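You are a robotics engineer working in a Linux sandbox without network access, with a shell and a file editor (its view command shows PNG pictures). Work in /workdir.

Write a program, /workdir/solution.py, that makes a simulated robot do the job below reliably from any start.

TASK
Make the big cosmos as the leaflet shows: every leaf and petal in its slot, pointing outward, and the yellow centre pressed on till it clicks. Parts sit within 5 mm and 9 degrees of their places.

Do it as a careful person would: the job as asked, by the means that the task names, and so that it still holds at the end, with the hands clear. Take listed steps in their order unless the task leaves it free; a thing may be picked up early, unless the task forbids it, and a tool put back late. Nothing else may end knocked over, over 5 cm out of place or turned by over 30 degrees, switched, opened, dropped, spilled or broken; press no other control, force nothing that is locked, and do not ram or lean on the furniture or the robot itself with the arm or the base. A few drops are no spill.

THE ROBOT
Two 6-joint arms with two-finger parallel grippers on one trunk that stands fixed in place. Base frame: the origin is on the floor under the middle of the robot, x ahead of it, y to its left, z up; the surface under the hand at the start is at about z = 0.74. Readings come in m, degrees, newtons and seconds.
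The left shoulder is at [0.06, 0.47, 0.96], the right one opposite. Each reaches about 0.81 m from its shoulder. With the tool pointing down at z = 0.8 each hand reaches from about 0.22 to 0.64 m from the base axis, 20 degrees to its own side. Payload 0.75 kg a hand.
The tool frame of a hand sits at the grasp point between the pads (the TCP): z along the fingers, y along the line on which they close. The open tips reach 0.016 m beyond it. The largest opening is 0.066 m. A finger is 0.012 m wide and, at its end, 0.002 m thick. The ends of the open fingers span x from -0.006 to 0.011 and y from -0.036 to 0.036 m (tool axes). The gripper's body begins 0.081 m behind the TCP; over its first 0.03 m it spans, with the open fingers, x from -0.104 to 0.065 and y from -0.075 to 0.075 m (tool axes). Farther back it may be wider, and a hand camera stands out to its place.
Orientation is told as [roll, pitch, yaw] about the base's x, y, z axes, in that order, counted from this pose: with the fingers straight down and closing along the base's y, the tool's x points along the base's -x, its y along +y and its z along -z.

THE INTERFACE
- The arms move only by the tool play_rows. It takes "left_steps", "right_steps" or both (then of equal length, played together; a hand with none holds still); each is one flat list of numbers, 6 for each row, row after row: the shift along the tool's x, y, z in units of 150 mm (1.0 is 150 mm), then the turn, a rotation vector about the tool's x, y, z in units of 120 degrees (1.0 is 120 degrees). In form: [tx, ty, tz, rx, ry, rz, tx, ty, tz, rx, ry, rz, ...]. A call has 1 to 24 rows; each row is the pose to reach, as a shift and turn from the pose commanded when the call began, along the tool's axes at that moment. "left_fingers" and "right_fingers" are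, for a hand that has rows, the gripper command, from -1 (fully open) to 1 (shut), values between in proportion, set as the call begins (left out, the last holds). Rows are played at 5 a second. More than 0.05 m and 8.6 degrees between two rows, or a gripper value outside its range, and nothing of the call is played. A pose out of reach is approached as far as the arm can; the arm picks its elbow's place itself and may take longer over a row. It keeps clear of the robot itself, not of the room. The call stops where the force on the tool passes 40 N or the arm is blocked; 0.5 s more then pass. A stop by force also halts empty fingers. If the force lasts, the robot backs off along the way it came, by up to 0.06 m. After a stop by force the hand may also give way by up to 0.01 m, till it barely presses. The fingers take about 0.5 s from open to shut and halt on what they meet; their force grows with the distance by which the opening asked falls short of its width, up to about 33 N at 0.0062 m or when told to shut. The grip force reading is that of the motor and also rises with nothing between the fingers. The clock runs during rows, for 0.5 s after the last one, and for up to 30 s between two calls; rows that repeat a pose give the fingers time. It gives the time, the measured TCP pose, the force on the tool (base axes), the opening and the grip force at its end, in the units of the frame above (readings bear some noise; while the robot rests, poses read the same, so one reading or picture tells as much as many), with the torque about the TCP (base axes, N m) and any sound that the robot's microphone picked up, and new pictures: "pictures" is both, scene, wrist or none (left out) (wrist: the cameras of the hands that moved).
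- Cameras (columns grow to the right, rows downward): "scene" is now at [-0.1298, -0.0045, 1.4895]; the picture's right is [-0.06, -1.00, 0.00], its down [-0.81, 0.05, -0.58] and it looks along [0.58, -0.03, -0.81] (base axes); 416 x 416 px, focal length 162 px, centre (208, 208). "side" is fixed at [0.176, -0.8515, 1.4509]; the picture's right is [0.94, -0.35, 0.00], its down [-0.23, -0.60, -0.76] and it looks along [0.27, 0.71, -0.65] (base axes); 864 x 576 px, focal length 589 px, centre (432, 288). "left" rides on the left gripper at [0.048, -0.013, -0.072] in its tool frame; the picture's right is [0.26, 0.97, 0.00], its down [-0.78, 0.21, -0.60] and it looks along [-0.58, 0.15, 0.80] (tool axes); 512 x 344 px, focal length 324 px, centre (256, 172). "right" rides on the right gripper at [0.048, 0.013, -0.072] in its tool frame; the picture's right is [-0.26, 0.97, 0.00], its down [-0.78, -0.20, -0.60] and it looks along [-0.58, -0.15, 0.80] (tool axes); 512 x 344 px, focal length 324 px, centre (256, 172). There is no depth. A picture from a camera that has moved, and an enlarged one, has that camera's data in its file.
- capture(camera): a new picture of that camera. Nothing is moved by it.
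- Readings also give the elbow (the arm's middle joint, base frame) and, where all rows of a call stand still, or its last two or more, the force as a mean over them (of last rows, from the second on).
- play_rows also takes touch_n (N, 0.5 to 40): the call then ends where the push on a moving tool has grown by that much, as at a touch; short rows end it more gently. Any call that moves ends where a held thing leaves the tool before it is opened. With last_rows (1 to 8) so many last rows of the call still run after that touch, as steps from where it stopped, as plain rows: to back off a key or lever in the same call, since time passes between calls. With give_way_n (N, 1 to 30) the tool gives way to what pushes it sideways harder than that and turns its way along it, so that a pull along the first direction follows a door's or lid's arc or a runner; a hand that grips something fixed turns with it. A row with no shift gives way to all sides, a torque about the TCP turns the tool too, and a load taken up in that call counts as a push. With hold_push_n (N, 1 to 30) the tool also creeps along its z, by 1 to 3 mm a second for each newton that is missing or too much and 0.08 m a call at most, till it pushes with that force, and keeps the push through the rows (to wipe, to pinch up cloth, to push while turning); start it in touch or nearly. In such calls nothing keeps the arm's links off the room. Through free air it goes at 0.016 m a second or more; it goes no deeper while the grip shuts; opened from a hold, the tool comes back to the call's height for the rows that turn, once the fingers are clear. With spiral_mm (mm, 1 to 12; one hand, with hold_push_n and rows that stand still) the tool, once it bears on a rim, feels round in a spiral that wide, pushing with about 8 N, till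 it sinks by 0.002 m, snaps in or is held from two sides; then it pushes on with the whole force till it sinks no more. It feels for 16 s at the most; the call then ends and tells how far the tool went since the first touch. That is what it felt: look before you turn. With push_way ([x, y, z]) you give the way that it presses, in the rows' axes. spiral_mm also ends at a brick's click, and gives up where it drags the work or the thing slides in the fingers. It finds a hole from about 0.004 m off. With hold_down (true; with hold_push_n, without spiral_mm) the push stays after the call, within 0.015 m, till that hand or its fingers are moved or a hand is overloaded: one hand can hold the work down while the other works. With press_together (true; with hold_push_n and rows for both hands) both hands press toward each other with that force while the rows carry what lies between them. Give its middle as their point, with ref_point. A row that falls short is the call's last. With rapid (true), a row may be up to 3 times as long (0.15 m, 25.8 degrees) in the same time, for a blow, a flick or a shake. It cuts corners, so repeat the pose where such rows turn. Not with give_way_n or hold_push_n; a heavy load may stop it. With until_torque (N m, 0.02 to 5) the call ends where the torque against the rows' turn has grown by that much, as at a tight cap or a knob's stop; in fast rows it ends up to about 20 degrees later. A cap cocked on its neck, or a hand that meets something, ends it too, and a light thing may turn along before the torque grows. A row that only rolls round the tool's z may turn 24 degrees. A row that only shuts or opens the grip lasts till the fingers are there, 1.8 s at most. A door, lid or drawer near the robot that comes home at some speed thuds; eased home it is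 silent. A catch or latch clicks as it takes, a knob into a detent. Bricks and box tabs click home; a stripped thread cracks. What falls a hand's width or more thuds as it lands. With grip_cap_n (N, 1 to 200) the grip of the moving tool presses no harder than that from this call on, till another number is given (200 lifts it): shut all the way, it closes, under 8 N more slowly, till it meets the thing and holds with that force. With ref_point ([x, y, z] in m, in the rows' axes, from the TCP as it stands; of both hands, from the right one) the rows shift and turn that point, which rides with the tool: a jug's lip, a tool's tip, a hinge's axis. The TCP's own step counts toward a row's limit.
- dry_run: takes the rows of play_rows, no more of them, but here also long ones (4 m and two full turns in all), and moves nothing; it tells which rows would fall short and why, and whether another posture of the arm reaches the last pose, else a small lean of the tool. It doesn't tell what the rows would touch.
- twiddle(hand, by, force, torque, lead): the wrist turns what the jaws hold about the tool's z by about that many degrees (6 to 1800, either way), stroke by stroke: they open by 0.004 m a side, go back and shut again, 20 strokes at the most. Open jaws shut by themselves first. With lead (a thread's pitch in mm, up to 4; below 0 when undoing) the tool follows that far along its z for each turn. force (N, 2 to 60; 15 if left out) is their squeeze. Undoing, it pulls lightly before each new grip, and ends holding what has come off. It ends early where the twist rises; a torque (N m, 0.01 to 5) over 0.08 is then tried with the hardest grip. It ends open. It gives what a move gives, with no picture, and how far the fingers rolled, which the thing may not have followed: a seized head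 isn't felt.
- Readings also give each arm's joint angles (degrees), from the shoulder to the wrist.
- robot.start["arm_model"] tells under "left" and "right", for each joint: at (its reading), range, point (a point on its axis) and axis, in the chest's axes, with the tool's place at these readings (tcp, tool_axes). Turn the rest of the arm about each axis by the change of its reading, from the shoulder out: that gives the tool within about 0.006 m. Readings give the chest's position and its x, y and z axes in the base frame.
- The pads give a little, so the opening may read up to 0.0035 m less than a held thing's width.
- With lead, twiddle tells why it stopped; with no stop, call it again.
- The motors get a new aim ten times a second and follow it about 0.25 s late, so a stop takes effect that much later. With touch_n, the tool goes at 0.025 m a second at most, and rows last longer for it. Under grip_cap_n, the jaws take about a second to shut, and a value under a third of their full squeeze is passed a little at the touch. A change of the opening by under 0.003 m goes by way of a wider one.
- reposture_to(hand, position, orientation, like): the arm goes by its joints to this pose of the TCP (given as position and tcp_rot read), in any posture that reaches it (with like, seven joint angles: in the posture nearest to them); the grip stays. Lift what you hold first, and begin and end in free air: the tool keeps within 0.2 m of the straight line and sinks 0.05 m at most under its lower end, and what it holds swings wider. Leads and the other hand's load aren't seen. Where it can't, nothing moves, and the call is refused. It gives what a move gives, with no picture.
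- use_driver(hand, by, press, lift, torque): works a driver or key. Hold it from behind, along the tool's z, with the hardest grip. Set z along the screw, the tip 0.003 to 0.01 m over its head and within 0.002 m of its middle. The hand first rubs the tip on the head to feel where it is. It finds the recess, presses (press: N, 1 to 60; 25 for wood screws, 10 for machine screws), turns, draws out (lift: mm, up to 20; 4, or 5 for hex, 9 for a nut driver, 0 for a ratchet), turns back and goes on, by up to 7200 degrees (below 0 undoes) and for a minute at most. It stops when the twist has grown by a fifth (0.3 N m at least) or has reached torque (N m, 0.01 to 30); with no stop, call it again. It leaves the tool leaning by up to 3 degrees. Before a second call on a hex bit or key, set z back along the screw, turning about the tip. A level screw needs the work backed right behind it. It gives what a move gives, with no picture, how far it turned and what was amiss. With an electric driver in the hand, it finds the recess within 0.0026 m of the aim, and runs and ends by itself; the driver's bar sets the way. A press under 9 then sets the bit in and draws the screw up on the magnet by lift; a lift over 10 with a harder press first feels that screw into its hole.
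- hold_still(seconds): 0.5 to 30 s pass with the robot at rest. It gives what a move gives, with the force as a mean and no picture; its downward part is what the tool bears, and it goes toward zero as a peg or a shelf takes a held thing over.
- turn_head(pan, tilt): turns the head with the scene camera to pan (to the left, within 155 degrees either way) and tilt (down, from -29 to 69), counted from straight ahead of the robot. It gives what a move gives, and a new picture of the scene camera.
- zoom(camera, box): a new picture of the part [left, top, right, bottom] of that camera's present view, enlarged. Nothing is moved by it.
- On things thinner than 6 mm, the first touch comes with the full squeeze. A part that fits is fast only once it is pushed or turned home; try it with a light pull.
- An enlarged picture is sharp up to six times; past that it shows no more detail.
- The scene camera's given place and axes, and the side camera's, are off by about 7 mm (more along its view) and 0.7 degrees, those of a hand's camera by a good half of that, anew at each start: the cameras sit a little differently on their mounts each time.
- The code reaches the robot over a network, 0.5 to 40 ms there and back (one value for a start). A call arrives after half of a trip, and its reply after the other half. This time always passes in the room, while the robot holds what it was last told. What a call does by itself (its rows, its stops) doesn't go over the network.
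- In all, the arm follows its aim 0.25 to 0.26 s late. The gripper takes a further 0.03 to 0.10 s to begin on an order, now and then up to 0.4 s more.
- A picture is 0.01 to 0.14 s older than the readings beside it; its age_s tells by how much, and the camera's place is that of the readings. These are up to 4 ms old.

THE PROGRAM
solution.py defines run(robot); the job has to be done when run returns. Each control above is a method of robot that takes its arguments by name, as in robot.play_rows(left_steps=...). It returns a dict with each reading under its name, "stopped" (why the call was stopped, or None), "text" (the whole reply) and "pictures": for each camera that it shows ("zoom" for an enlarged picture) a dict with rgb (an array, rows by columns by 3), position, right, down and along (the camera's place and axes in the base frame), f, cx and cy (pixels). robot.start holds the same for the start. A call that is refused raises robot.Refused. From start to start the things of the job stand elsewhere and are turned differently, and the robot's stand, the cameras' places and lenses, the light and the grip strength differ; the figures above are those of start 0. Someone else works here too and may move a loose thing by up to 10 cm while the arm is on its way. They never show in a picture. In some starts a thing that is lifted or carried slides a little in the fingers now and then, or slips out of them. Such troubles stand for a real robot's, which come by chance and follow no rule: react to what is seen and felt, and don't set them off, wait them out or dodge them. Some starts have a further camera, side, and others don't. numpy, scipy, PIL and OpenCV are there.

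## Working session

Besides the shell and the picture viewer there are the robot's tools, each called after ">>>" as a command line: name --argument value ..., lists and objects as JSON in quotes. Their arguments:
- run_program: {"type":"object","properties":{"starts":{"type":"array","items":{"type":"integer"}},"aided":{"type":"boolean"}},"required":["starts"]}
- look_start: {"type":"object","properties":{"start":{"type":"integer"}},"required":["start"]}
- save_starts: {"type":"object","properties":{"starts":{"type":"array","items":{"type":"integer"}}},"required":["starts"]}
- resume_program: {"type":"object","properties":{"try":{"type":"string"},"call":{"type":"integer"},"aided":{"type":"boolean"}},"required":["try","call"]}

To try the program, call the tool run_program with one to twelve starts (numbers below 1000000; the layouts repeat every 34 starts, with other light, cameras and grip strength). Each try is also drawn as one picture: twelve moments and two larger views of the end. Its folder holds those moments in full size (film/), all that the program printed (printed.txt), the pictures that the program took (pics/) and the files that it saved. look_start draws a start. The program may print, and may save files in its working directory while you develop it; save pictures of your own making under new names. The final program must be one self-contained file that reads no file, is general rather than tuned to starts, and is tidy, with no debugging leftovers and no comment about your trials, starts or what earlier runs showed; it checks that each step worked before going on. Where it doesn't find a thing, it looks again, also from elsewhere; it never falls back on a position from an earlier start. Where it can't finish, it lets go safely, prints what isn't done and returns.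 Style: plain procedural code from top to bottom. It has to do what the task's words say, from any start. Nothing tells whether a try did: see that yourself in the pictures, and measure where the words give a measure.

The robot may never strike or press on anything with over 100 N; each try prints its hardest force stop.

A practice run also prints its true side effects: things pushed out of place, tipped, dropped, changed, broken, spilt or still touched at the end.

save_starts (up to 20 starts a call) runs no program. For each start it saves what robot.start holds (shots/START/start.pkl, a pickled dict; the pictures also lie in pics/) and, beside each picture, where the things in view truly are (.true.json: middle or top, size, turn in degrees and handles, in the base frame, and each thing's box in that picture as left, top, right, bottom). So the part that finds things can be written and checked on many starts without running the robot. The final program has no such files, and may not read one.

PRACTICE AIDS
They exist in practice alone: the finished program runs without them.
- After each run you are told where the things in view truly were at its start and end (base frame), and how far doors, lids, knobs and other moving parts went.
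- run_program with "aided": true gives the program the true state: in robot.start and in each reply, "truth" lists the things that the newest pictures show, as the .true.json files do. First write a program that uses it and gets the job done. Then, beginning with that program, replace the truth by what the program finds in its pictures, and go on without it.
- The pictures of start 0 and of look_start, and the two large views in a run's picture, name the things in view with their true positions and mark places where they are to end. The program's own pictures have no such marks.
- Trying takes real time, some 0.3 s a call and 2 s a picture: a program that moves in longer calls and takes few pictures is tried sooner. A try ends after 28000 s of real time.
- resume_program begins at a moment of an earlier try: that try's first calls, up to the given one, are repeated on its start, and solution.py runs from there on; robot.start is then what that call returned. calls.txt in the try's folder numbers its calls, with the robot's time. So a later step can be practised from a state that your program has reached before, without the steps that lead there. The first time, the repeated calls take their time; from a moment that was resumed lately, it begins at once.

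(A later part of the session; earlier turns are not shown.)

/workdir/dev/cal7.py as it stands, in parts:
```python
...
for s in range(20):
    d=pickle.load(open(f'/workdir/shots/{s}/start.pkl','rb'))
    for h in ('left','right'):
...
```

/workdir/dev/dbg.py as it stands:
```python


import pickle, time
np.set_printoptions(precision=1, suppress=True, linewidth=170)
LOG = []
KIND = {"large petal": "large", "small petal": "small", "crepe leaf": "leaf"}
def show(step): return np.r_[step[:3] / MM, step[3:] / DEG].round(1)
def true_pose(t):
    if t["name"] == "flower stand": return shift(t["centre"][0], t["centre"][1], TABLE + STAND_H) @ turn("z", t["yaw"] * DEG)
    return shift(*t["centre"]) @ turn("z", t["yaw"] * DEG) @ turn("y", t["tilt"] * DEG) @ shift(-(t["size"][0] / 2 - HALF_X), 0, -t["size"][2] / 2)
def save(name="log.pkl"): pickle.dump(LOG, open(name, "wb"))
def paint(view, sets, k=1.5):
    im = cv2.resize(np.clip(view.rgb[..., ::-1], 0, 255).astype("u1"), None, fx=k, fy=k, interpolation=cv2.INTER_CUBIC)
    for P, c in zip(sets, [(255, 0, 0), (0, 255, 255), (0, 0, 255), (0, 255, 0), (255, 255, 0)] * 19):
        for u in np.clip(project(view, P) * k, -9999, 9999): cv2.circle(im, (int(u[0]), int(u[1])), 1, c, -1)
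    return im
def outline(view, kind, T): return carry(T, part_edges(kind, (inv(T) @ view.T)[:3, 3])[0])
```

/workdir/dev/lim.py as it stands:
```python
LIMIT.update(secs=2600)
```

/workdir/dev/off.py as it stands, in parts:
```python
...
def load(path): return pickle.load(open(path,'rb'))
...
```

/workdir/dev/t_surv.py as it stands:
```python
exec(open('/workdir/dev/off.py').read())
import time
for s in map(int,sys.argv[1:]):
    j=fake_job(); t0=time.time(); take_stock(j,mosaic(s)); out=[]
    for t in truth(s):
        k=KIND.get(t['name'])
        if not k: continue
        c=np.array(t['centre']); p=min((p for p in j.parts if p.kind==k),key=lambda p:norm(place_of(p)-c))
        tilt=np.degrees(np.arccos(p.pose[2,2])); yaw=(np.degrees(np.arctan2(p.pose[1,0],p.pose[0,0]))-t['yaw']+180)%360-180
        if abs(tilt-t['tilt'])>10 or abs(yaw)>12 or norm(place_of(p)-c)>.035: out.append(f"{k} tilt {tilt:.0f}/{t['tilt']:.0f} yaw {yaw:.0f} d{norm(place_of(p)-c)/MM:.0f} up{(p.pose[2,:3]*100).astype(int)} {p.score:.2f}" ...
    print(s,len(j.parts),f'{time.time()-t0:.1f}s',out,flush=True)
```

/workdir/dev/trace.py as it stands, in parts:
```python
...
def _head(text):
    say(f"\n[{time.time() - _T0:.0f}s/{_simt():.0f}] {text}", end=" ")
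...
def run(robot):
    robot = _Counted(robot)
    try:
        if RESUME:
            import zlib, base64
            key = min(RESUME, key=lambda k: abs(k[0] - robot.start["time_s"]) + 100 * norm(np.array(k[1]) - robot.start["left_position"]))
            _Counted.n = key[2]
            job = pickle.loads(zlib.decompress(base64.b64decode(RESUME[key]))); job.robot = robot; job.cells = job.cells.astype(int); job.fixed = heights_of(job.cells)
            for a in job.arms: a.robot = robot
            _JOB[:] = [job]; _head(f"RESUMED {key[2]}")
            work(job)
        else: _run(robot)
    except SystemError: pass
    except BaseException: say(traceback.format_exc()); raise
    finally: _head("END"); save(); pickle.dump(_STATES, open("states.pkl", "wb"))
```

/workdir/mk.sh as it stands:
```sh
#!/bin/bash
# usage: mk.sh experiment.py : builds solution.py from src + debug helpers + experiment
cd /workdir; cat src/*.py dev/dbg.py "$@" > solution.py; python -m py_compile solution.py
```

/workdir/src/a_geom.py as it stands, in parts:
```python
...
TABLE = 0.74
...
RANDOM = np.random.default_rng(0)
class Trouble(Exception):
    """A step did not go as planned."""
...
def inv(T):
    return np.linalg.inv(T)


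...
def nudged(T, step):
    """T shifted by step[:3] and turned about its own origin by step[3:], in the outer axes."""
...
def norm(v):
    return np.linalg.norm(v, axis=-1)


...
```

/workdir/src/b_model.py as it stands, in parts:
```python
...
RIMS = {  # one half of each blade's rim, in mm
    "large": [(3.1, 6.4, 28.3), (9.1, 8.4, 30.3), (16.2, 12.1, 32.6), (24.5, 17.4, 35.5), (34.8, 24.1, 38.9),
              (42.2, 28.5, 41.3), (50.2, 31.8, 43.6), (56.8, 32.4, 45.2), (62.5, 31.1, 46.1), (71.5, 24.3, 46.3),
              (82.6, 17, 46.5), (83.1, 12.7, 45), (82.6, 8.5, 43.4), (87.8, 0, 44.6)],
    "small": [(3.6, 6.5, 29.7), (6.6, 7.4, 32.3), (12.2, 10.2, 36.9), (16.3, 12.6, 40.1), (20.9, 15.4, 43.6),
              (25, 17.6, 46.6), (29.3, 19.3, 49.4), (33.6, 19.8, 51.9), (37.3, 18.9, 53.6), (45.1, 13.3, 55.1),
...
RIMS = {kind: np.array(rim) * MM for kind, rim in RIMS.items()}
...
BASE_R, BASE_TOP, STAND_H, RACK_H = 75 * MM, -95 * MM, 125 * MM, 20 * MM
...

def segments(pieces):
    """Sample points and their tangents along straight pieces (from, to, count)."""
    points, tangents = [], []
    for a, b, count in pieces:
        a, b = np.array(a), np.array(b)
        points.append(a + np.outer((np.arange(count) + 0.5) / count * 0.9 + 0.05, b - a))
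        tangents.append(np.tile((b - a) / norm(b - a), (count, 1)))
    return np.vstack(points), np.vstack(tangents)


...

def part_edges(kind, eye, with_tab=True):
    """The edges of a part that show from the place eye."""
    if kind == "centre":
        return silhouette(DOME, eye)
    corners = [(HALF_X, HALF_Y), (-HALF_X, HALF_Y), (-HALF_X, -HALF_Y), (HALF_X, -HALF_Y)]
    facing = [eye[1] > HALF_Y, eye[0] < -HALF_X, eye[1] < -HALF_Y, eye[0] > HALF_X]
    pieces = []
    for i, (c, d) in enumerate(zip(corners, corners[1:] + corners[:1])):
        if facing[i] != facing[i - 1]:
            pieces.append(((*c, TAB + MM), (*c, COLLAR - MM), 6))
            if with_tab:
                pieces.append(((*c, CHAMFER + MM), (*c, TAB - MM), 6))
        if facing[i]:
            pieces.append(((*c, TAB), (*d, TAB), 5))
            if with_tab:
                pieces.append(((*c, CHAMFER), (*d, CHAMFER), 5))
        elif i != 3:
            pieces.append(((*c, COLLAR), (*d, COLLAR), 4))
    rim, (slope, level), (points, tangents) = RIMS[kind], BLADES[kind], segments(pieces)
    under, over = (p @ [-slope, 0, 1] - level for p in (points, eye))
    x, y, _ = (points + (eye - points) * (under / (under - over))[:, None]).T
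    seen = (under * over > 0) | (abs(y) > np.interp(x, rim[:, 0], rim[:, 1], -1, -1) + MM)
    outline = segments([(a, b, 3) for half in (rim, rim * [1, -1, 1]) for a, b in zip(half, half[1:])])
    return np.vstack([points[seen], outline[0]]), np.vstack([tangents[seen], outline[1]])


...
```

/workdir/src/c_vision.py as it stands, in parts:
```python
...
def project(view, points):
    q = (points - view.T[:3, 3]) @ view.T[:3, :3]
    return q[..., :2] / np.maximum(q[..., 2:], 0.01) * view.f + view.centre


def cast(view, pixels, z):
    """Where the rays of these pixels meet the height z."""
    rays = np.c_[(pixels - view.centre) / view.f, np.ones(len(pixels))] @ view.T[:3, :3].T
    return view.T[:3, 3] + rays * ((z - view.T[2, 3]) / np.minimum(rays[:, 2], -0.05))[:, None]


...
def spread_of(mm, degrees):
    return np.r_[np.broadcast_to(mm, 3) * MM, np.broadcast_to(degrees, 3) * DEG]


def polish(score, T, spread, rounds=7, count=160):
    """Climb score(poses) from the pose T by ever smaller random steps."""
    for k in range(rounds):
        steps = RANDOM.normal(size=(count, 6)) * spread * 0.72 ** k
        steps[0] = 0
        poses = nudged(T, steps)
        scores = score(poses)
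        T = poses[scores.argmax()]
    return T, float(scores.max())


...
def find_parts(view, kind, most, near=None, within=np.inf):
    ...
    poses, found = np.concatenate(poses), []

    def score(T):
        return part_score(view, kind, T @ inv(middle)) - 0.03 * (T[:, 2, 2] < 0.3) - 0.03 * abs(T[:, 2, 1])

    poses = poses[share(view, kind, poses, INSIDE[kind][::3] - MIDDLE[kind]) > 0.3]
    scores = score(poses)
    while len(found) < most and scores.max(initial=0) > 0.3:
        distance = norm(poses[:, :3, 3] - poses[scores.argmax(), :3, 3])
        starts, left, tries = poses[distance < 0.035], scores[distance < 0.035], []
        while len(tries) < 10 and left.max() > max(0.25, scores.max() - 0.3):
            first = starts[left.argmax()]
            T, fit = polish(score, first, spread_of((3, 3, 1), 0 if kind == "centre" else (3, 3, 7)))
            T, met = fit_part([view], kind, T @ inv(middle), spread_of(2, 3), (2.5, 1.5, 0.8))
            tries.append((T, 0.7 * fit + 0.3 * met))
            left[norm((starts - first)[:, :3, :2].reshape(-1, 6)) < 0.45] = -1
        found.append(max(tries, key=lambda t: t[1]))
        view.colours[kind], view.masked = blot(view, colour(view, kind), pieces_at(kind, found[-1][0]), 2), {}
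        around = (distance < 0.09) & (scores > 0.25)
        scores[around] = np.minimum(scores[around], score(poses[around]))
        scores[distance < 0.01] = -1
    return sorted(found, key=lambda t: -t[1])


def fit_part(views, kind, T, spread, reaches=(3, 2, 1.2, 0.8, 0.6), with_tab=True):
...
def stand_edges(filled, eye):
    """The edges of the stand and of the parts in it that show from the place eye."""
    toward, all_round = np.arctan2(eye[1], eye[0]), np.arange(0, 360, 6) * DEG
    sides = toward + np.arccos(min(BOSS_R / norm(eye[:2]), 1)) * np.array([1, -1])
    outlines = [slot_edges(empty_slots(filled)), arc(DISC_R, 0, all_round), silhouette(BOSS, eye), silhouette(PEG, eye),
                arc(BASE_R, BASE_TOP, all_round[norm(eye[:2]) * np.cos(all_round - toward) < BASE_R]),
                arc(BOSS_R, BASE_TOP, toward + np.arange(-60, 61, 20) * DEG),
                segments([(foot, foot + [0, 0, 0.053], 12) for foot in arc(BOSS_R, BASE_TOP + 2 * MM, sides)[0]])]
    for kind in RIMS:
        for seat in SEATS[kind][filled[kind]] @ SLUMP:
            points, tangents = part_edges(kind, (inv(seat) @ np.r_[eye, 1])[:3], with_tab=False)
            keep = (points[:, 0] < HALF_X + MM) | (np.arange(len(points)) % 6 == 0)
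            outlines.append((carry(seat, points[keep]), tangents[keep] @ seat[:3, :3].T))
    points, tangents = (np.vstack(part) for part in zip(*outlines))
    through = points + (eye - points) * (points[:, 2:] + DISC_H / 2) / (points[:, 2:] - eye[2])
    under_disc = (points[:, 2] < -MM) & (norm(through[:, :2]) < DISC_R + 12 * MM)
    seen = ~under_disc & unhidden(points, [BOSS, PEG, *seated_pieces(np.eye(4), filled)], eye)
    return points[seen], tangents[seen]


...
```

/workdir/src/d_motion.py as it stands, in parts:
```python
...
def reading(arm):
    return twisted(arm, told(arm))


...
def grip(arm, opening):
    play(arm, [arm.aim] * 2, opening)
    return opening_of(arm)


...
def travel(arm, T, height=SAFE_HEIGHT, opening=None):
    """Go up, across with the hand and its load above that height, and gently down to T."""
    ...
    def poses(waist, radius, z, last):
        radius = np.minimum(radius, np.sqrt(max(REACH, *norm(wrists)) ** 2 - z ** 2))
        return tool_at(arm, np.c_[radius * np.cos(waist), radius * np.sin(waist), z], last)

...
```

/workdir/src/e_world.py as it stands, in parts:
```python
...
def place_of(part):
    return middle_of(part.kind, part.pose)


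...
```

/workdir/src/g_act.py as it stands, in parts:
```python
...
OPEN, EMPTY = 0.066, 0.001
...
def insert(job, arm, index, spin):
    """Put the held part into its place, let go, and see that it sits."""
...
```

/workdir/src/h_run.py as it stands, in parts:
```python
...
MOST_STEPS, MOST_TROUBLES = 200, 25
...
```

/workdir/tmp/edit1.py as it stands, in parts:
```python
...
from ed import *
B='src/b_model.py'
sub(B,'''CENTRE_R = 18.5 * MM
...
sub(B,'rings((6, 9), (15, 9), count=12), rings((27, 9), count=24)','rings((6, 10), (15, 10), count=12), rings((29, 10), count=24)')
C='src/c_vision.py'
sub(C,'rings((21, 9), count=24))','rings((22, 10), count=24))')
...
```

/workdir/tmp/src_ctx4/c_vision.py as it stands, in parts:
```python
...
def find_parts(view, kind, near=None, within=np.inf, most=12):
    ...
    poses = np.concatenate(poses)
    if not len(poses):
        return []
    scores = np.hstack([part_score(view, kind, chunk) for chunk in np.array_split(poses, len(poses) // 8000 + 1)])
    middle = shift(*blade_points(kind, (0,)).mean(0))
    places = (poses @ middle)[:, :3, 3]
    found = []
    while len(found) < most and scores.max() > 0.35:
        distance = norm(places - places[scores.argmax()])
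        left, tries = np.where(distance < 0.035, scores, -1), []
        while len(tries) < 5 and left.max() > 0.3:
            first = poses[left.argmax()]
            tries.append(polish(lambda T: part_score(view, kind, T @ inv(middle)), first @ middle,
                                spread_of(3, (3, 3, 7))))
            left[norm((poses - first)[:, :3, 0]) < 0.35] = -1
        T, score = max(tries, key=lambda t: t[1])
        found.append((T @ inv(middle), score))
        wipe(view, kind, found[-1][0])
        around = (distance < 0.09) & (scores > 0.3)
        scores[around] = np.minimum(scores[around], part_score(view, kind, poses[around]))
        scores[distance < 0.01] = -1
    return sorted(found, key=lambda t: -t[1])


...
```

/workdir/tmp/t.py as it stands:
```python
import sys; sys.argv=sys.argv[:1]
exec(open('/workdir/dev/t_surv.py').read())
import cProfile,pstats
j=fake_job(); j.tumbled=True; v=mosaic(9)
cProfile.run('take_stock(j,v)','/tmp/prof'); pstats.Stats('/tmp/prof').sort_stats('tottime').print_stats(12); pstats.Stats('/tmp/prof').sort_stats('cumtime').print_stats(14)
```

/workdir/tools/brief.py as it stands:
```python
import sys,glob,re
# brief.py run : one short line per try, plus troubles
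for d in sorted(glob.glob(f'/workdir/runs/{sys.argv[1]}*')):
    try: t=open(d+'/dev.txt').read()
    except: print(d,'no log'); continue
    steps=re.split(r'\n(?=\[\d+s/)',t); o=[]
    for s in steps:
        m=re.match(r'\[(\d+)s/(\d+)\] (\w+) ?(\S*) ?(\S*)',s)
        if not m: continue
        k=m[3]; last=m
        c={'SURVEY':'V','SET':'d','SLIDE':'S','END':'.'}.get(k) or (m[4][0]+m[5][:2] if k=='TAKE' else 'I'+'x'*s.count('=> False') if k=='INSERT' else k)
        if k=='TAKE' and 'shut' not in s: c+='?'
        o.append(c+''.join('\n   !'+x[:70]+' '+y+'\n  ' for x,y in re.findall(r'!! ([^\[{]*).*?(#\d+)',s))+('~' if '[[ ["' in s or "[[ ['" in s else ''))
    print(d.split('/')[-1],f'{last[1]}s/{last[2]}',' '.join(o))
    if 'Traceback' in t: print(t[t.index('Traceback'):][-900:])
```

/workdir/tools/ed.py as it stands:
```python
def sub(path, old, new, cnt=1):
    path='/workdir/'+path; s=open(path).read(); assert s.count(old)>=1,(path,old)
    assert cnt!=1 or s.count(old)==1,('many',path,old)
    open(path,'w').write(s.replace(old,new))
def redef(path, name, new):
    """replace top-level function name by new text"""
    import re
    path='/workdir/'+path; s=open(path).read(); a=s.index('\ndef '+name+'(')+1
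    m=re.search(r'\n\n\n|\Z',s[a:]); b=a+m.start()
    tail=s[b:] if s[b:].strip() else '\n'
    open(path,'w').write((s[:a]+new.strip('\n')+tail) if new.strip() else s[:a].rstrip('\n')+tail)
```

```bash
cd /workdir; python - <<'E'
import sys; sys.path.insert(0,'tools')
from ed import *
sub('src/c_vision.py','''        distance = norm(poses[:, :3, 3] - poses[scores.argmax(), :3, 3])
        starts, left, tries = poses[distance < 0.035], scores[distance < 0.035], []
        while len(tries) < 10 and left.max() > max(0.25, scores.max() - 0.3):
            first = starts[left.argmax()]
            T, fit = polish(score, first, spread_of((3, 3, 1), 0 if kind == "centre" else (3, 3, 7)))
            T, met = fit_part([view], kind, T @ inv(middle), spread_of(2, 3), (2.5, 1.5, 0.8))
            tries.append((T, 0.7 * fit + 0.3 * met))
            left[norm((starts - first)[:, :3, :2].reshape(-1, 6)) < 0.45] = -1
        found.append(max(tries, key=lambda t: t[1]))
''','''        distance = norm(places - places[scores.argmax()])
        starts, left, rough, fine = poses[distance < 0.025], scores[distance < 0.025], [], []
        while len(rough) < 12 and left.max() > max(0.25, scores.max() - 0.3):
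            first = starts[left.argmax()]
            rough.append(polish(score, first, spread_of((3, 3, 1), 0 if kind == "centre" else (3, 3, 7))))
            left[norm((starts - first)[:, :3, :2].reshape(-1, 6)) < 0.4] = -1
        for T, fit in sorted(rough, key=lambda t: -t[1])[:6]:
            T, met = fit_part([view], kind, T @ inv(middle), spread_of(2, 3), (2.5, 1.5, 0.8))
            fine.append((T, 0.7 * fit + 0.3 * met))
        found.append(max(fine, key=lambda t: t[1]))
''')
sub('src/c_vision.py','''    scores = score(poses)
''','''    scores, places = score(poses), cast(view, project(view, poses[:, :3, 3]), TABLE + RACK_H)
''')
sub('src/b_model.py','''    outline = segments([(a, b, 3) for half in (rim, rim * [1, -1, 1]) for a, b in zip(half, half[1:])])
    return np.vstack([points[seen], outline[0]]), np.vstack([tangents[seen], outline[1]])
''','''    return np.vstack([points[seen], OUTLINES[kind][0]]), np.vstack([tangents[seen], OUTLINES[kind][1]])
''')
sub('src/b_model.py','''def part_edges(''','''OUTLINES = {kind: segments([(a, b, 3) for half in (rim, rim * [1, -1, 1]) for a, b in zip(half, half[1:])])
            for kind, rim in RIMS.items()}


def part_edges(''')
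redef('src/b_model.py','segments','''
def segments(pieces):
    """Sample points and their tangents along straight pieces (from, to, count)."""
    a, b, count = (np.repeat(column, [piece[2] for piece in pieces], 0) for column in zip(*pieces))
    along = (np.hstack([np.arange(piece[2]) for piece in pieces]) + 0.5) / count * 0.9 + 0.05
    return a + (b - a) * along[:, None], (b - a) / norm(b - a)[:, None]
''')
E
sed -i 's/norm(place_of(p)-c)>.035/norm(place_of(p)-c)>.046/' dev/t_surv.py
python dev/t_surv.py 0 1 2 5 6 7 > tmp/p7.txt 2>&1 & python dev/t_surv.py 9 11 13 15 16 18 > tmp/p0.txt 2>&1; wait; cat tmp/p7.txt tmp/p0.txt; python tmp/t.py | grep -v "^$" | cut -c1-130 | grep -v "Ordered\|reduced\|ncalls\|/tmp/prof" | head -14
```

```text
Traceback (most recent call last):
  File "/workdir/dev/t_surv.py", line 4, in <module>
    j=fake_job(); t0=time.time(); take_stock(j,mosaic(s)); out=[]
                                  ~~~~~~~~~~^^^^^^^^^^^^^
  File "/workdir/src/e_world.py", line 112, in take_stock
    for T, score in find_parts(view, kind, wanted(job, kind) + 2)]
                    ~~~~~~~~~~^^^^^^^^^^^^^^^^^^^^^^^^^^^^^^^^^^^
  File "/workdir/src/c_vision.py", line 245, in find_parts
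    distance = norm(places - places[scores.argmax()])
                             ~~~~~~^^^^^^^^^^^^^^^^^
IndexError: index 1331 is out of bounds for axis 0 with size 150
Traceback (most recent call last):
  File "/workdir/dev/t_surv.py", line 4, in <module>
    j=fake_job(); t0=time.time(); take_stock(j,mosaic(s)); out=[]
                                  ~~~~~~~~~~^^^^^^^^^^^^^
  File "/workdir/src/e_world.py", line 112, in take_stock
    for T, score in find_parts(view, kind, wanted(job, kind) + 2)]
                    ~~~~~~~~~~^^^^^^^^^^^^^^^^^^^^^^^^^^^^^^^^^^^
  File "/workdir/src/c_vision.py", line 245, in find_parts
    distance = norm(places - places[scores.argmax()])
                             ~~~~~~^^^^^^^^^^^^^^^^^
IndexError: index 3259 is out of bounds for axis 0 with size 151Traceback (most recent call last):
  File "<stdin>", line 23, in <module>
  File "/workdir/tools/ed.py", line 3, in sub
    assert cnt!=1 or s.count(old)==1,('many',path,old)
           ^^^^^^^^^^^^^^^^^^^^^^^^^
AssertionError: ('many', '/workdir/src/c_vision.py', '    scores = score(poses)\n')
Traceback (most recent call last):
  File "/workdir/tmp/t.py", line 5, in <module>
    cProfile.run('take_stock(j,v)','/tmp/prof'); pstats.Stats('/tmp/prof').sort_stats('tottime').print_stats(12); pstats.Stats('/tmp/prof').sort_stats('cumtime').print_stats(14)
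    ~~~~~~~~~~~~^^^^^^^^^^^^^^^^^^^^^^^^^^^^^^^
  File "<string>", line 1, in <module>
  File "/workdir/src/e_world.py", line 112, in take_stock
    for T, score in find_parts(view, kind, wanted(job, kind) + 2)]
                    ~~~~~~~~~~^^^^^^^^^^^^^^^^^^^^^^^^^^^^^^^^^^^
  File "/workdir/src/c_vision.py", line 245, in find_parts
    distance = norm(places - places[scores.argmax()])
                             ~~~~~~^^^^^^^^^^^^^^^^^
IndexError: index 3259 is out of bounds for axis 0 with size 151
```

```bash
cd /workdir; python - <<'E'
import sys; sys.path.insert(0,'tools')
from ed import *
sub('src/c_vision.py','''0.3]
    scores = score(poses)
''','''0.3]
    scores, places = score(poses), cast(view, project(view, poses[:, :3, 3]), TABLE + RACK_H)
''')
sub('src/b_model.py','''    outline = segments([(a, b, 3) for half in (rim, rim * [1, -1, 1]) for a, b in zip(half, half[1:])])
    return np.vstack([points[seen], outline[0]]), np.vstack([tangents[seen], outline[1]])
''','''    return np.vstack([points[seen], OUTLINES[kind][0]]), np.vstack([tangents[seen], OUTLINES[kind][1]])
''')
sub('src/b_model.py','''def part_edges(''','''OUTLINES = {kind: segments([(a, b, 3) for half in (rim, rim * [1, -1, 1]) for a, b in zip(half, half[1:])])
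            for kind, rim in RIMS.items()}


def part_edges(''')
redef('src/b_model.py','segments','''
def segments(pieces):
    """Sample points and their tangents along straight pieces (from, to, count)."""
    a, b, count = (np.repeat(column, [piece[2] for piece in pieces], 0) for column in zip(*pieces))
    along = (np.hstack([np.arange(piece[2]) for piece in pieces]) + 0.5) / count * 0.9 + 0.05
    return a + (b - a) * along[:, None], (b - a) / norm(b - a)[:, None]
''')
E
python dev/t_surv.py 0 1 2 5 6 7 > tmp/p7.txt 2>&1 & python dev/t_surv.py 9 11 13 15 16 18 > tmp/p0.txt 2>&1; wait; cat tmp/p7.txt tmp/p0.txt; python tmp/t.py | grep -v "^$" | cut -c1-130 | grep -v "Ordered\|reduced\|ncalls\|/tmp/prof" | head -9
```

```text
0 16 13.2s []
1 16 11.8s ['leaf tilt 44/34 yaw 13 d28 up[-68   4  72] 0.77']
2 16 12.1s []
5 16 13.2s []
6 16 15.3s []
7 16 13.7s []
9 16 13.8s ['large tilt 17/27 yaw -5 d27 up[-27   8  95] 0.87']
11 16 9.3s []
13 16 9.7s ['small tilt 61/47 yaw -4 d21 up[-86 -12  48] 0.80']
15 16 14.0s ['leaf tilt 56/54 yaw -162 d51 up[-56 -60  56] 0.41']
16 16 11.9s []
18 16 14.2s []
         1802648 function calls (1801591 primitive calls) in 10.635 seconds
8038/6992    1.728    0.000    5.620    0.001 /workdir/src/c_vision.py:109(share)
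     9012    1.645    0.000    1.645    0.000 {remap}
        4    0.557    0.139    9.924    2.481 /workdir/src/c_vision.py:226(find_parts)
     7982    0.505    0.000    0.505    0.000 {reduce}
    11642    0.407    0.000    0.407    0.000 {method 'reduce' of 'numpy.ufunc' objects}
       33    0.351    0.011    0.351    0.011 {method 'sort' of 'numpy.ndarray' objects}
```

```bash
cd /workdir; cat > tools/mkdrop.py <<'E'
import sys,pickle
keys=[tuple(map(float,pickle.load(open(f'/workdir/shots/{s}/start.pkl','rb'))['left_position'])) for s in sys.argv[1:]]
open('/workdir/dev/drop.py','w').write('''
DROP_AT = %r
DROP = dict(n=0, on=False)
_insert0, _phase0, _run0 = insert, phase_of, run
def insert(job, arm, index, spin):
    if not DROP["on"]: return _insert0(job, arm, index, spin)
    here = reading(arm); T = nudged(here, RANDOM.uniform(0, 0.6) * (job.stand - here)[:3, 3]); T[2, 3] = 0.97; T[0, 3] = max(T[0, 3], 0.4)
    _head(f"DROP {arm.kind}"); DROP["n"] += 1
    travel(arm, T); grip(arm, OPEN); arm.kind = None
    raise Trouble("dropped on purpose")
def phase_of(job):
    if not DROP["on"]: return _phase0(job)
    return ("leaf", "large", "small")[(DROP["n"] // 3 + DROP["k"]) %% 3]
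_choose_pick0 = choose_pick
def choose_pick(job, parts, onward):
    if DROP["on"] and DROP["n"] %% 3 and "first" in DROP:
        new = [p for p in parts if all(norm(place_of(p) - q) > 0.02 for q in DROP["first"])]
        if new and parts and parts[0].kind == phase_of(job): return _choose_pick0(job, new, onward)
    elif DROP["on"]: DROP["first"] = [place_of(p) for p in job.parts]
    return _choose_pick0(job, parts, onward)
def run(robot):
    global MOST_TROUBLES
    near = [norm(np.array(k) - robot.start["left_position"]) < 0.002 for k in DROP_AT]
    if any(near): DROP.update(on=True, k=near.index(True)); MOST_TROUBLES = 70
    _run0(robot)
''' % (keys,))
E
python tools/mkdrop.py 2 5; python - <<'E'
import pickle
for s in (1,2,5,8,9,10): print(s,pickle.load(open(f'/workdir/shots/{s}/start.pkl','rb'))['left_position'])
E
./mk.sh dev/trace.py dev/lim.py dev/drop.py; (for i in $(seq 100); do top -bn2 -d 5 | awk '/^%Cpu/{c=$2+$4} /^MiB Mem/{m=$8} END{printf "%s/%s ", c, m}'; sleep 25; done > tmp/cpu.txt 2>&1 &)
```

```text
1 [0.3746, 0.1829, 0.989]
2 [0.261, 0.1257, 1.0995]
5 [0.3447, 0.2365, 1.0167]
8 [0.2778, 0.0788, 1.0513]
9 [0.3413, 0.0876, 0.9871]
10 [0.3431, 0.0808, 0.9875]
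```

>>> run_program --starts '[1,8,9,10,2,5]' --aided true

```text
start 1: the program ran to its end; ended at 1152 s after 835 calls; force stops 0; side effects: none; picture: runs/026_start1/film.png
truly, at the start (base frame, m): flower stand middle [0.445, 0.056, 0.816], turned 81.0 degrees; large petal middle [0.34, 0.436, 0.767], turned -1.0 degrees; large petal middle [0.338, 0.366, 0.767], turned -1.0 degrees; large petal middle [0.337, 0.296, 0.767], turned -1.0 degrees; large petal middle [0.335, 0.226, 0.767], turned -1.0 degrees; large petal middle [0.565, 0.51, 0.742], turned 93.0 degrees; large petal middle [0.525, 0.399, 0.742], turned -149.0 degrees; large petal middle [0.478, 0.294, 0.767], turned -1.0 degrees; large petal middle [0.483, 0.2, 0.752], turned -175.0 degrees; small petal middle [0.311, 0.135, 0.742], turned -13.0 degrees; small petal middle [0.34, -0.115, 0.752], turned 155.0 degrees; small petal middle [0.316, 0.046, 0.742], turned -56.0 degrees; small petal middle [0.608, -0.173, 0.742], turned 88.0 degrees; small petal middle [0.34, -0.373, 0.742], turned 51.0 degrees; crepe leaf middle [0.58, 0.01, 0.742], turned -94.0 degrees; crepe leaf middle [0.507, -0.411, 0.742], turned -123.0 degrees
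truly, at the end (base frame, m): flower stand middle [0.422, 0.053, 0.816], turned -110.0 degrees; large petal middle [0.505, 0.023, 0.872], turned -20.0 degrees; large petal middle [0.459, -0.027, 0.872], turned -65.0 degrees; large petal middle [0.451, 0.136, 0.872], turned 70.0 degrees; large petal middle [0.502, 0.09, 0.872], turned 25.0 degrees; large petal middle [0.338, 0.083, 0.872], turned 160.0 degrees; large petal middle [0.391, -0.03, 0.872], turned -110.0 degrees; large petal middle [0.342, 0.016, 0.872], turned -155.0 degrees; large petal middle [0.384, 0.133, 0.872], turned 115.0 degrees; small petal middle [0.373, 0.039, 0.877], turned -164.0 degrees; small petal middle [0.469, 0.035, 0.877], turned -20.0 degrees; small petal middle [0.393, 0.095, 0.877], turned 124.0 degrees; small petal middle [0.453, 0.093, 0.877], turned 52.0 degrees; small petal middle [0.42, 0.002, 0.877], turned -92.0 degrees; crepe leaf middle [0.355, -0.027, 0.781], turned -130.0 degrees; crepe leaf middle [0.422, 0.157, 0.781], turned 90.0 degrees

start 8: the program ran to its end; ended at 1429 s after 977 calls; force stops 0; side effects: cosmos small2 is still touched; picture: runs/026_start8/film.png
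truly, at the start (base frame, m): flower stand middle [0.552, -0.008, 0.816], turned -176.0 degrees; large petal middle [0.389, 0.368, 0.767], turned 5.0 degrees; large petal middle [0.395, 0.298, 0.767], turned 5.0 degrees; large petal middle [0.402, 0.228, 0.767], turned 5.0 degrees; large petal middle [0.364, 0.107, 0.752], turned 113.0 degrees; large petal middle [0.555, 0.356, 0.767], turned 5.0 degrees; large petal middle [0.561, 0.286, 0.767], turned 5.0 degrees; large petal middle [0.568, 0.217, 0.767], turned 5.0 degrees; large petal middle [0.574, 0.147, 0.767], turned 5.0 degrees; small petal middle [0.412, -0.266, 0.752], turned 106.0 degrees; small petal middle [0.316, -0.378, 0.742], turned -77.0 degrees; small petal middle [0.413, -0.053, 0.742], turned -61.0 degrees; small petal middle [0.392, -0.35, 0.772], turned 0.0 degrees; small petal middle [0.41, -0.513, 0.742], turned 170.0 degrees; crepe leaf middle [0.679, -0.286, 0.742], turned 64.0 degrees; crepe leaf middle [0.561, -0.14, 0.742], turned 159.0 degrees
truly, at the end (base frame, m): flower stand middle [0.465, -0.026, 0.816], turned -10.0 degrees; large petal middle [0.392, -0.076, 0.872], turned -145.0 degrees; large petal middle [0.48, 0.061, 0.872], turned 80.0 degrees; large petal middle [0.552, -0.041, 0.872], turned -10.0 degrees; large petal middle [0.378, -0.011, 0.872], turned 170.0 degrees; large petal middle [0.414, 0.047, 0.872], turned 125.0 degrees; large petal middle [0.449, -0.113, 0.872], turned -100.0 degrees; large petal middle [0.515, -0.098, 0.872], turned -55.0 degrees; large petal middle [0.537, 0.025, 0.872], turned 35.0 degrees; small petal middle [0.515, -0.019, 0.877], turned 8.0 degrees; small petal middle [0.42, -0.002, 0.877], turned 152.0 degrees; small petal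 middle [0.267, 0.636, 0.984], turned -141.0 degrees; small petal middle [0.473, 0.024, 0.877], turned 80.0 degrees; small petal middle [0.428, -0.061, 0.877], turned -136.0 degrees; crepe leaf middle [0.554, -0.078, 0.781], turned -30.0 degrees; crepe leaf middle [0.362, -0.044, 0.781], turned -170.0 degrees
the left arm was stopped: stopped in row 3 (left hand): the held thing left the tool; the commanded pose is now the measured one
something is in the right hand's way
there is no room to set the part down
there is no room to set the part down
there is no room to set the part down
there is no room to set the part down
there is no room to set the part down
there is no room to set the part down
there is no room to set the part down
there is no room to set the part down
there is no room to set the part down
there is no room to set the part down
there is no room to set the part down
there is no room to set the part down
there is no room to set the part down
there is no room to set the part down
there is no room to set the part down
there is no room to set the part down
there is no room to set the part down
there is no room to set the part down
there is no room to set the part down
there is no room to set the part down
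there is no room to set the part down
there is no room to set the part down
there is no room to set the part down
there is no room to set the part down
there is no room to set the part down
not done: 1 of 5 small parts are not in place
not done: 1 of 1 centre parts are not in place

start 9: the program ran to its end; ended at 1759 s after 1126 calls; force stops 0; side effects: none; picture: runs/026_start9/film.png
truly, at the start (base frame, m): flower stand middle [0.463, 0.0, 0.816], turned -90.0 degrees; large petal middle [0.335, 0.398, 0.767], turned 1.0 degrees; large petal middle [0.321, 0.073, 0.742], turned -73.0 degrees; large petal middle [0.338, 0.258, 0.767], turned 1.0 degrees; large petal middle [0.339, 0.188, 0.767], turned 1.0 degrees; large petal middle [0.539, 0.455, 0.742], turned -104.0 degrees; large petal middle [0.548, 0.285, 0.742], turned -101.0 degrees; large petal middle [0.456, 0.145, 0.745], turned -171.0 degrees; large petal middle [0.303, -0.057, 0.742], turned -57.0 degrees; small petal middle [0.627, -0.072, 0.742], turned 89.0 degrees; small petal middle [0.489, -0.468, 0.742], turned -151.0 degrees; small petal middle [0.339, -0.272, 0.772], turned -13.0 degrees; small petal middle [0.357, -0.178, 0.752], turned 162.0 degrees; small petal middle [0.317, -0.369, 0.772], turned -13.0 degrees; crepe leaf middle [0.565, -0.237, 0.742], turned -120.0 degrees; crepe leaf middle [0.33, -0.459, 0.742], turned 7.0 degrees
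truly, at the end (base frame, m): flower stand middle [0.567, -0.234, 0.816], turned -175.0 degrees; large petal middle [0.635, -0.29, 0.872], turned -40.0 degrees; large petal middle [0.499, -0.177, 0.872], turned 140.0 degrees; large petal middle [0.655, -0.225, 0.872], turned 5.0 degrees; large petal middle [0.559, -0.146, 0.872], turned 95.0 degrees; large petal middle [0.479, -0.242, 0.872], turned -175.0 degrees; large petal middle [0.511, -0.302, 0.872], turned -130.0 degrees; large petal middle [0.575, -0.322, 0.872], turned -85.0 degrees; large petal middle [0.623, -0.166, 0.872], turned 50.0 degrees; small petal middle [0.354, -0.519, 0.753], turned -1.0 degrees; small petal middle [0.534, -0.196, 0.877], turned 131.0 degrees; small petal middle [0.52, -0.253, 0.877], turned -157.0 degrees; small petal middle [0.572, -0.284, 0.877], turned -85.0 degrees; small petal middle [0.593, -0.19, 0.877], turned 59.0 degrees; crepe leaf middle [0.466, -0.208, 0.781], turned 165.0 degrees; crepe leaf middle [0.661, -0.189, 0.781], turned 25.0 degrees
something is in the left hand's way
the fingers missed the large part
the small part is not where it was seen
the small part is not where it was seen

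start 10: the program ran to its end; ended at 1501 s after 1060 calls; force stops 0; side effects: none; picture: runs/026_start10/film.png
truly, at the start (base frame, m): flower stand middle [0.457, -0.105, 0.816], turned -87.0 degrees; large petal middle [0.347, 0.253, 0.767], turned -1.0 degrees; large petal middle [0.345, 0.183, 0.767], turned -1.0 degrees; large petal middle [0.325, 0.079, 0.752], turned -136.0 degrees; large petal middle [0.304, -0.123, 0.742], turned -123.0 degrees; large petal middle [0.601, 0.193, 0.742], turned -72.0 degrees; large petal middle [0.466, 0.252, 0.752], turned -159.0 degrees; large petal middle [0.484, 0.15, 0.767], turned 0.0 degrees; large petal middle [0.484, 0.08, 0.767], turned 0.0 degrees; small petal middle [0.587, -0.413, 0.742], turned -123.0 degrees; small petal middle [0.361, -0.236, 0.747], turned 131.0 degrees; small petal middle [0.364, -0.54, 0.742], turned -3.0 degrees; small petal middle [0.327, -0.334, 0.752], turned 16.0 degrees; small petal middle [0.355, -0.394, 0.752], turned -176.0 degrees; crepe leaf middle [0.466, -0.317, 0.746], turned 146.0 degrees; crepe leaf middle [0.609, -0.13, 0.742], turned -13.0 degrees
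truly, at the end (base frame, m): flower stand middle [0.402, -0.084, 0.816], turned 91.0 degrees; large petal middle [0.405, -0.172, 0.872], turned -89.0 degrees; large petal middle [0.463, -0.02, 0.872], turned 46.0 degrees; large petal middle [0.491, -0.082, 0.872], turned 1.0 degrees; large petal middle [0.314, -0.086, 0.872], turned -179.0 degrees; large petal middle [0.339, -0.023, 0.872], turned 136.0 degrees; large petal middle [0.466, -0.145, 0.872], turned -44.0 degrees; large petal middle [0.341, -0.147, 0.872], turned -134.0 degrees; large petal middle [0.401, 0.004, 0.872], turned 91.0 degrees; small petal middle [0.386, -0.036, 0.877], turned 109.0 degrees; small petal middle [0.444, -0.113, 0.877], turned -35.0 degrees; small petal middle [0.352, -0.085, 0.877], turned -179.0 degrees; small petal middle [0.443, -0.053, 0.877], turned 37.0 degrees; small petal middle [0.387, -0.133, 0.877], turned -107.0 degrees; crepe leaf middle [0.435, 0.015, 0.781], turned 71.0 degrees; crepe leaf middle [0.44, -0.181, 0.781], turned -69.0 degrees
something is in the left hand's way

start 2: the program ran to its end; ended at 1884 s after 859 calls; force stops 0; side effects: none; picture: runs/026_start2/film.png
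truly, at the start (base frame, m): flower stand middle [0.55, 0.044, 0.816], turned -150.0 degrees; large petal middle [0.354, 0.487, 0.752], turned -51.0 degrees; large petal middle [0.393, 0.356, 0.767], turned -2.0 degrees; large petal middle [0.39, 0.286, 0.767], turned -2.0 degrees; large petal middle [0.388, 0.216, 0.767], turned -2.0 degrees; large petal middle [0.492, 0.448, 0.742], turned 166.0 degrees; large petal middle [0.624, 0.376, 0.767], turned 0.0 degrees; large petal middle [0.624, 0.306, 0.767], turned 0.0 degrees; large petal middle [0.625, 0.236, 0.767], turned 0.0 degrees; small petal middle [0.348, 0.048, 0.742], turned -50.0 degrees; small petal middle [0.353, -0.179, 0.752], turned -48.0 degrees; small petal middle [0.486, -0.124, 0.742], turned -47.0 degrees; small petal middle [0.596, -0.386, 0.742], turned -5.0 degrees; small petal middle [0.395, -0.365, 0.752], turned 114.0 degrees; crepe leaf middle [0.526, -0.282, 0.752], turned 149.0 degrees; crepe leaf middle [0.631, -0.111, 0.742], turned 36.0 degrees
truly, at the end (base frame, m): flower stand middle [0.524, 0.113, 0.816], turned -165.0 degrees; large petal middle [0.354, 0.487, 0.752], turned -51.0 degrees; large petal middle [0.393, 0.356, 0.767], turned -2.0 degrees; large petal middle [0.391, 0.286, 0.767], turned -2.0 degrees; large petal middle [0.462, 0.258, 0.765], turned 55.0 degrees; large petal middle [0.492, 0.448, 0.742], turned 166.0 degrees; large petal middle [0.623, 0.378, 0.767], turned 0.0 degrees; large petal middle [0.623, 0.308, 0.767], turned 0.0 degrees; large petal middle [0.457, 0.356, 0.743], turned 78.0 degrees; small petal middle [0.507, 0.293, 0.756], turned 99.0 degrees; small petal middle [0.342, -0.062, 0.742], turned 91.0 degrees; small petal middle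 [0.481, -0.129, 0.742], turned -44.0 degrees; small petal middle [0.596, -0.386, 0.742], turned -5.0 degrees; small petal middle [0.395, -0.364, 0.752], turned 114.0 degrees; crepe leaf middle [0.451, -0.295, 0.744], turned 86.0 degrees; crepe leaf middle [0.451, -0.357, 0.747], turned 90.0 degrees
dropped on purpose
something is in the right hand's way
something is in the right hand's way
dropped on purpose
dropped on purpose
dropped on purpose
dropped on purpose
dropped on purpose
dropped on purpose
dropped on purpose
dropped on purpose
dropped on purpose
the leaf part was lost from sight
the leaf part was lost from sight
the leaf part was lost from sight
the leaf part was lost from sight
the leaf part was lost from sight
the leaf part was lost from sight
the leaf part was lost from sight
the leaf part was lost from sight
the leaf part was lost from sight

start 5: the program ran to its end; ended at 1936 s after 848 calls; force stops 0; side effects: none; picture: runs/026_start5/film.png
truly, at the start (base frame, m): flower stand middle [0.575, 0.113, 0.816], turned -24.0 degrees; large petal middle [0.377, 0.581, 0.752], turned -111.0 degrees; large petal middle [0.399, 0.45, 0.767], turned 1.0 degrees; large petal middle [0.347, 0.347, 0.752], turned 1.0 degrees; large petal middle [0.379, 0.239, 0.752], turned 106.0 degrees; large petal middle [0.663, 0.532, 0.742], turned 131.0 degrees; large petal middle [0.534, 0.47, 0.767], turned 0.0 degrees; large petal middle [0.534, 0.4, 0.767], turned 0.0 degrees; large petal middle [0.598, 0.284, 0.742], turned 2.0 degrees; small petal middle [0.35, 0.034, 0.745], turned 31.0 degrees; small petal middle [0.405, 0.133, 0.742], turned 1.0 degrees; small petal middle [0.392, -0.1, 0.772], turned 0.0 degrees; small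 petal middle [0.343, -0.289, 0.742], turned 176.0 degrees; small petal middle [0.69, -0.093, 0.742], turned -14.0 degrees; crepe leaf middle [0.46, -0.036, 0.742], turned -175.0 degrees; crepe leaf middle [0.514, -0.185, 0.77], turned 0.0 degrees
truly, at the end (base frame, m): flower stand middle [0.535, 0.155, 0.816], turned -58.0 degrees; large petal middle [0.377, 0.58, 0.752], turned -111.0 degrees; large petal middle [0.399, 0.449, 0.767], turned 2.0 degrees; large petal middle [0.446, 0.298, 0.768], turned 107.0 degrees; large petal middle [0.632, 0.329, 0.742], turned -29.0 degrees; large petal middle [0.663, 0.532, 0.742], turned 131.0 degrees; large petal middle [0.535, 0.471, 0.767], turned 0.0 degrees; large petal middle [0.535, 0.401, 0.767], turned 0.0 degrees; large petal middle [0.637, 0.429, 0.742], turned 0.0 degrees; small petal middle [0.422, 0.594, 0.758], turned 85.0 degrees; small petal middle [0.588, 0.167, 0.807], turned 2.0 degrees; small petal middle [0.432, 0.007, 0.756], turned 160.0 degrees; small petal middle [0.343, -0.289, 0.742], turned 176.0 degrees; small petal middle [0.69, -0.093, 0.742], turned -14.0 degrees; crepe leaf middle [0.457, -0.403, 0.742], turned 64.0 degrees; crepe leaf middle [0.368, 0.22, 0.742], turned -120.0 degrees
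dropped on purpose
dropped on purpose
dropped on purpose
dropped on purpose
dropped on purpose
the left wrist can't turn that far
dropped on purpose
dropped on purpose
dropped on purpose
dropped on purpose
dropped on purpose
dropped on purpose
dropped on purpose
dropped on purpose
dropped on purpose
the small part is not where it was seen
the small part is not where it was seen
the small part is not where it was seen
the small part was lost from sight
the small part was lost from sight
the small part is not where it was seen
the small part was lost from sight
the small part was lost from sight
the small part was lost from sight
the small part was lost from sight
the small part was lost from sight
the small part is not where it was seen
the small part was lost from sight
```

```bash
cd /workdir; cat tmp/cpu.txt | cut -c1-900; echo; python tools/brief.py 026 | grep -v "no room" | tr '\n' ' ' | sed 's/026_/\n026_/g; s/  */ /g; s/the \(leaf\|small\|large\) part//g; s/dropped on purpose/DR/g'
```

```text
0.8/331.0 0.7/334.0 65.4/810.8 99/1140.7 99.4/1369.9 74/1300.5 85.8/1424.1 37/1341.5 19.7/1356.5 16.7/1394.8 71.1/1398.2 17.9/1404.1 39.2/1421.6 97.1/1522.9 82.5/1407.7 55.2/1405.5 15.4/1409.1 70.2/1501.3 66.1/1406.8 26.5/1418.4 88.6/1467.0 14.9/1375.2 42.6/1427.6 12.9/1346.2 44.6/1360.9 87.5/1551.7 93.4/1447.7 47.7/1362.5 79.7/1476.9 27.3/1382.6 59.1/1523.1 25.7/1402.2 92.8/1530.7 37.3/1495.4 68.8/1962.0 27.6/1425.1 21.5/1430.3 11/1447.3 16.2/1439.3 10.2/1453.9 15.5/1435.1 15.2/1434.3 18.5/1427.6 73.7/1556.9 79.7/1490.3 28.9/1437.9 72.8/1674.6 75.1/1374.4 48.4/1380.1 56/1393.6 87.4/1546.7 59.9/1425.5 92.8/1900.3 95.5/1726.6 43/1390.3 59.8/1430.2 99.1/1520.0 79.7/1549.3 75/1479.8 54.5/1507.8 18.3/1518.5 88/1595.6 91.4/1493.3 50.3/1365.3 66/1407.0 91.8/1542.4 39.8/1331.7 99.7/1451.7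 40.9/1350.7 52.6/1413.7 96.1/1573.5 99.5/1353.5 77.8/1340.5 33.7/1389.6 88.3/1360.9 92.5/1411.4 48.9/1455.3


026_start1 1780s/1152 V lsm d lsm d S V rle I lle d lle Ix V lla I lla I lla I lla I lla I lla I lla I rsm d S V lla d lla Ix V lsm I lsm I rsm I rsm I S V rsm I V rce I~ V . 
026_start10 2333s/1501 V S V rle I rle d lle? lle? !something is in the left hand's way #30 V lle d lle I V lla d lla d V rla d S V rla I lla Ixxx lla I lla I lla I S V lla I lla Ixx S V lla? lla? lla Ix V rsm d S V rsm I rsm I d V rsm Ix d rsm I rsm Ix rsm I rsm I V rce I~ V . 
026_start2 2655s/1884 V S V rle DROP !DR #8 ~ V rle? !something is in the right hand's way #13 V rle? !something is in the right hand's way #18 V rle~ d rle DROP !DR #28 ~ V rle d rle DROP !DR #38 ~ V lla DROP !DR #44 ~ V lla d lsm d lla DROP !DR #58 ~ V S V lla d lce d S V lla DROP !DR #78 ~ V rsm DROP !DR #85 ~ V rsm? rsm DROP !DR #92 ~ V rsm? rsm d V rsm d lsm DROP !DR #108 ~ V rle DROP !DR #114 ~ V SEARCH V rsm d S V SEARCH V S V SEARCH V lle? ! was lost from sight #130 V SEARCH V lle? lle? lle? ! was lost from sight #136 V SEARCH V lle? ! was lost from sight #140 V SEARCH V lle? ! was lost from sight #144 V SEARCH V lle? ! was lost from sight #148 V SEARCH V lle? lle? ! was lost from sight #153 V SEARCH V lle? lle? lle? lle? lle? ! was lost from sight #161 V SEARCH V lle? lle? lle? lle? lle? lle? lle? ! was lost from sight #171 V SEARCH V lle? lle? ! was lost from sight #176 V SEARCH V S V . 
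026_start5 2610s/1936 V lla d lla d lsm d rle d S V lla DROP !DR #25 ~ V lla DROP !DR #31 ~ V lla DROP !DR #37 ~ V lsm DROP !DR #43 ~ V lsm DROP !DR #49 ~ V lsm !the left wrist can't turn that far #54 V DROP !DR #56 ~ V rle DROP !DR #62 ~ V rle d lle DROP !DR #73 ~ V rle d lle? rle d lle DROP !DR #91 ~ V lla DROP !DR #97 V lla DROP !DR #103 ~ V lla DROP !DR #109 V lsm DROP !DR #116 ~ V rsm d lsm DROP !DR #126 ~ V lsm? ! is not where it was seen #128 V lsm? lsm? ! is not where it was seen #131 V lsm? lle d S V lsm? ! is not where it was seen #142 V rsm? rsm? rsm? ! was lost from sight #147 V rsm? ! was lost from sight #150 V rsm? ! is not where it was seen #152 V rsm? rsm? ! was lost from sight #156 V S V lsm? ! was lost from sight #162 V lsm? lsm? ! was lost from sight #166 V lsm? lsm? S V lsm? S V rsm? rsm? rsm? rsm? lsm? ! was lost from sight #182 V lsm? lsm? lsm? lsm? lsm? ! was lost from sight #190 V rsm? rsm? ! is not where it was seen #193 V lsm? ! was lost from sight #196 V lsm? . 
026_start8 2382s/1257 V S V rle d rle I rle d S V rle I V lla d lla d lla d lsm d !the left arm was stopped: stopped in row 3 (left hand): the held thing #69 V S V lla I lla I lla I lla I lla I lla I lla I lla? lla I V S V rsm I rsm Ix rsm Ixx rsm? !something is in the right hand's way #225 V rsm d rsm I S V lsm d V d V d V d V d V d V d V d V d V d V d V d V d V d V d V d V d V d V d V d V d V d V d V d d . 
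026_start9 2677s/1759 V rle d V rle I S V rle d rle Ixx V lla d lla d lla d lla? !something is in the left hand's way #80 V lla !the fingers missed  #85 V lla d S V rce d lla Ix lla I lla I lla I lla I lla I lla I S V lla d lla I V S V rsm I rsm I rsm Ixx rsm d rsm I rsm d V lsm? ! is not where it was seen #275 V lsm? ! is not where it was seen #277 V S V S V S V S V S V S V . 
```

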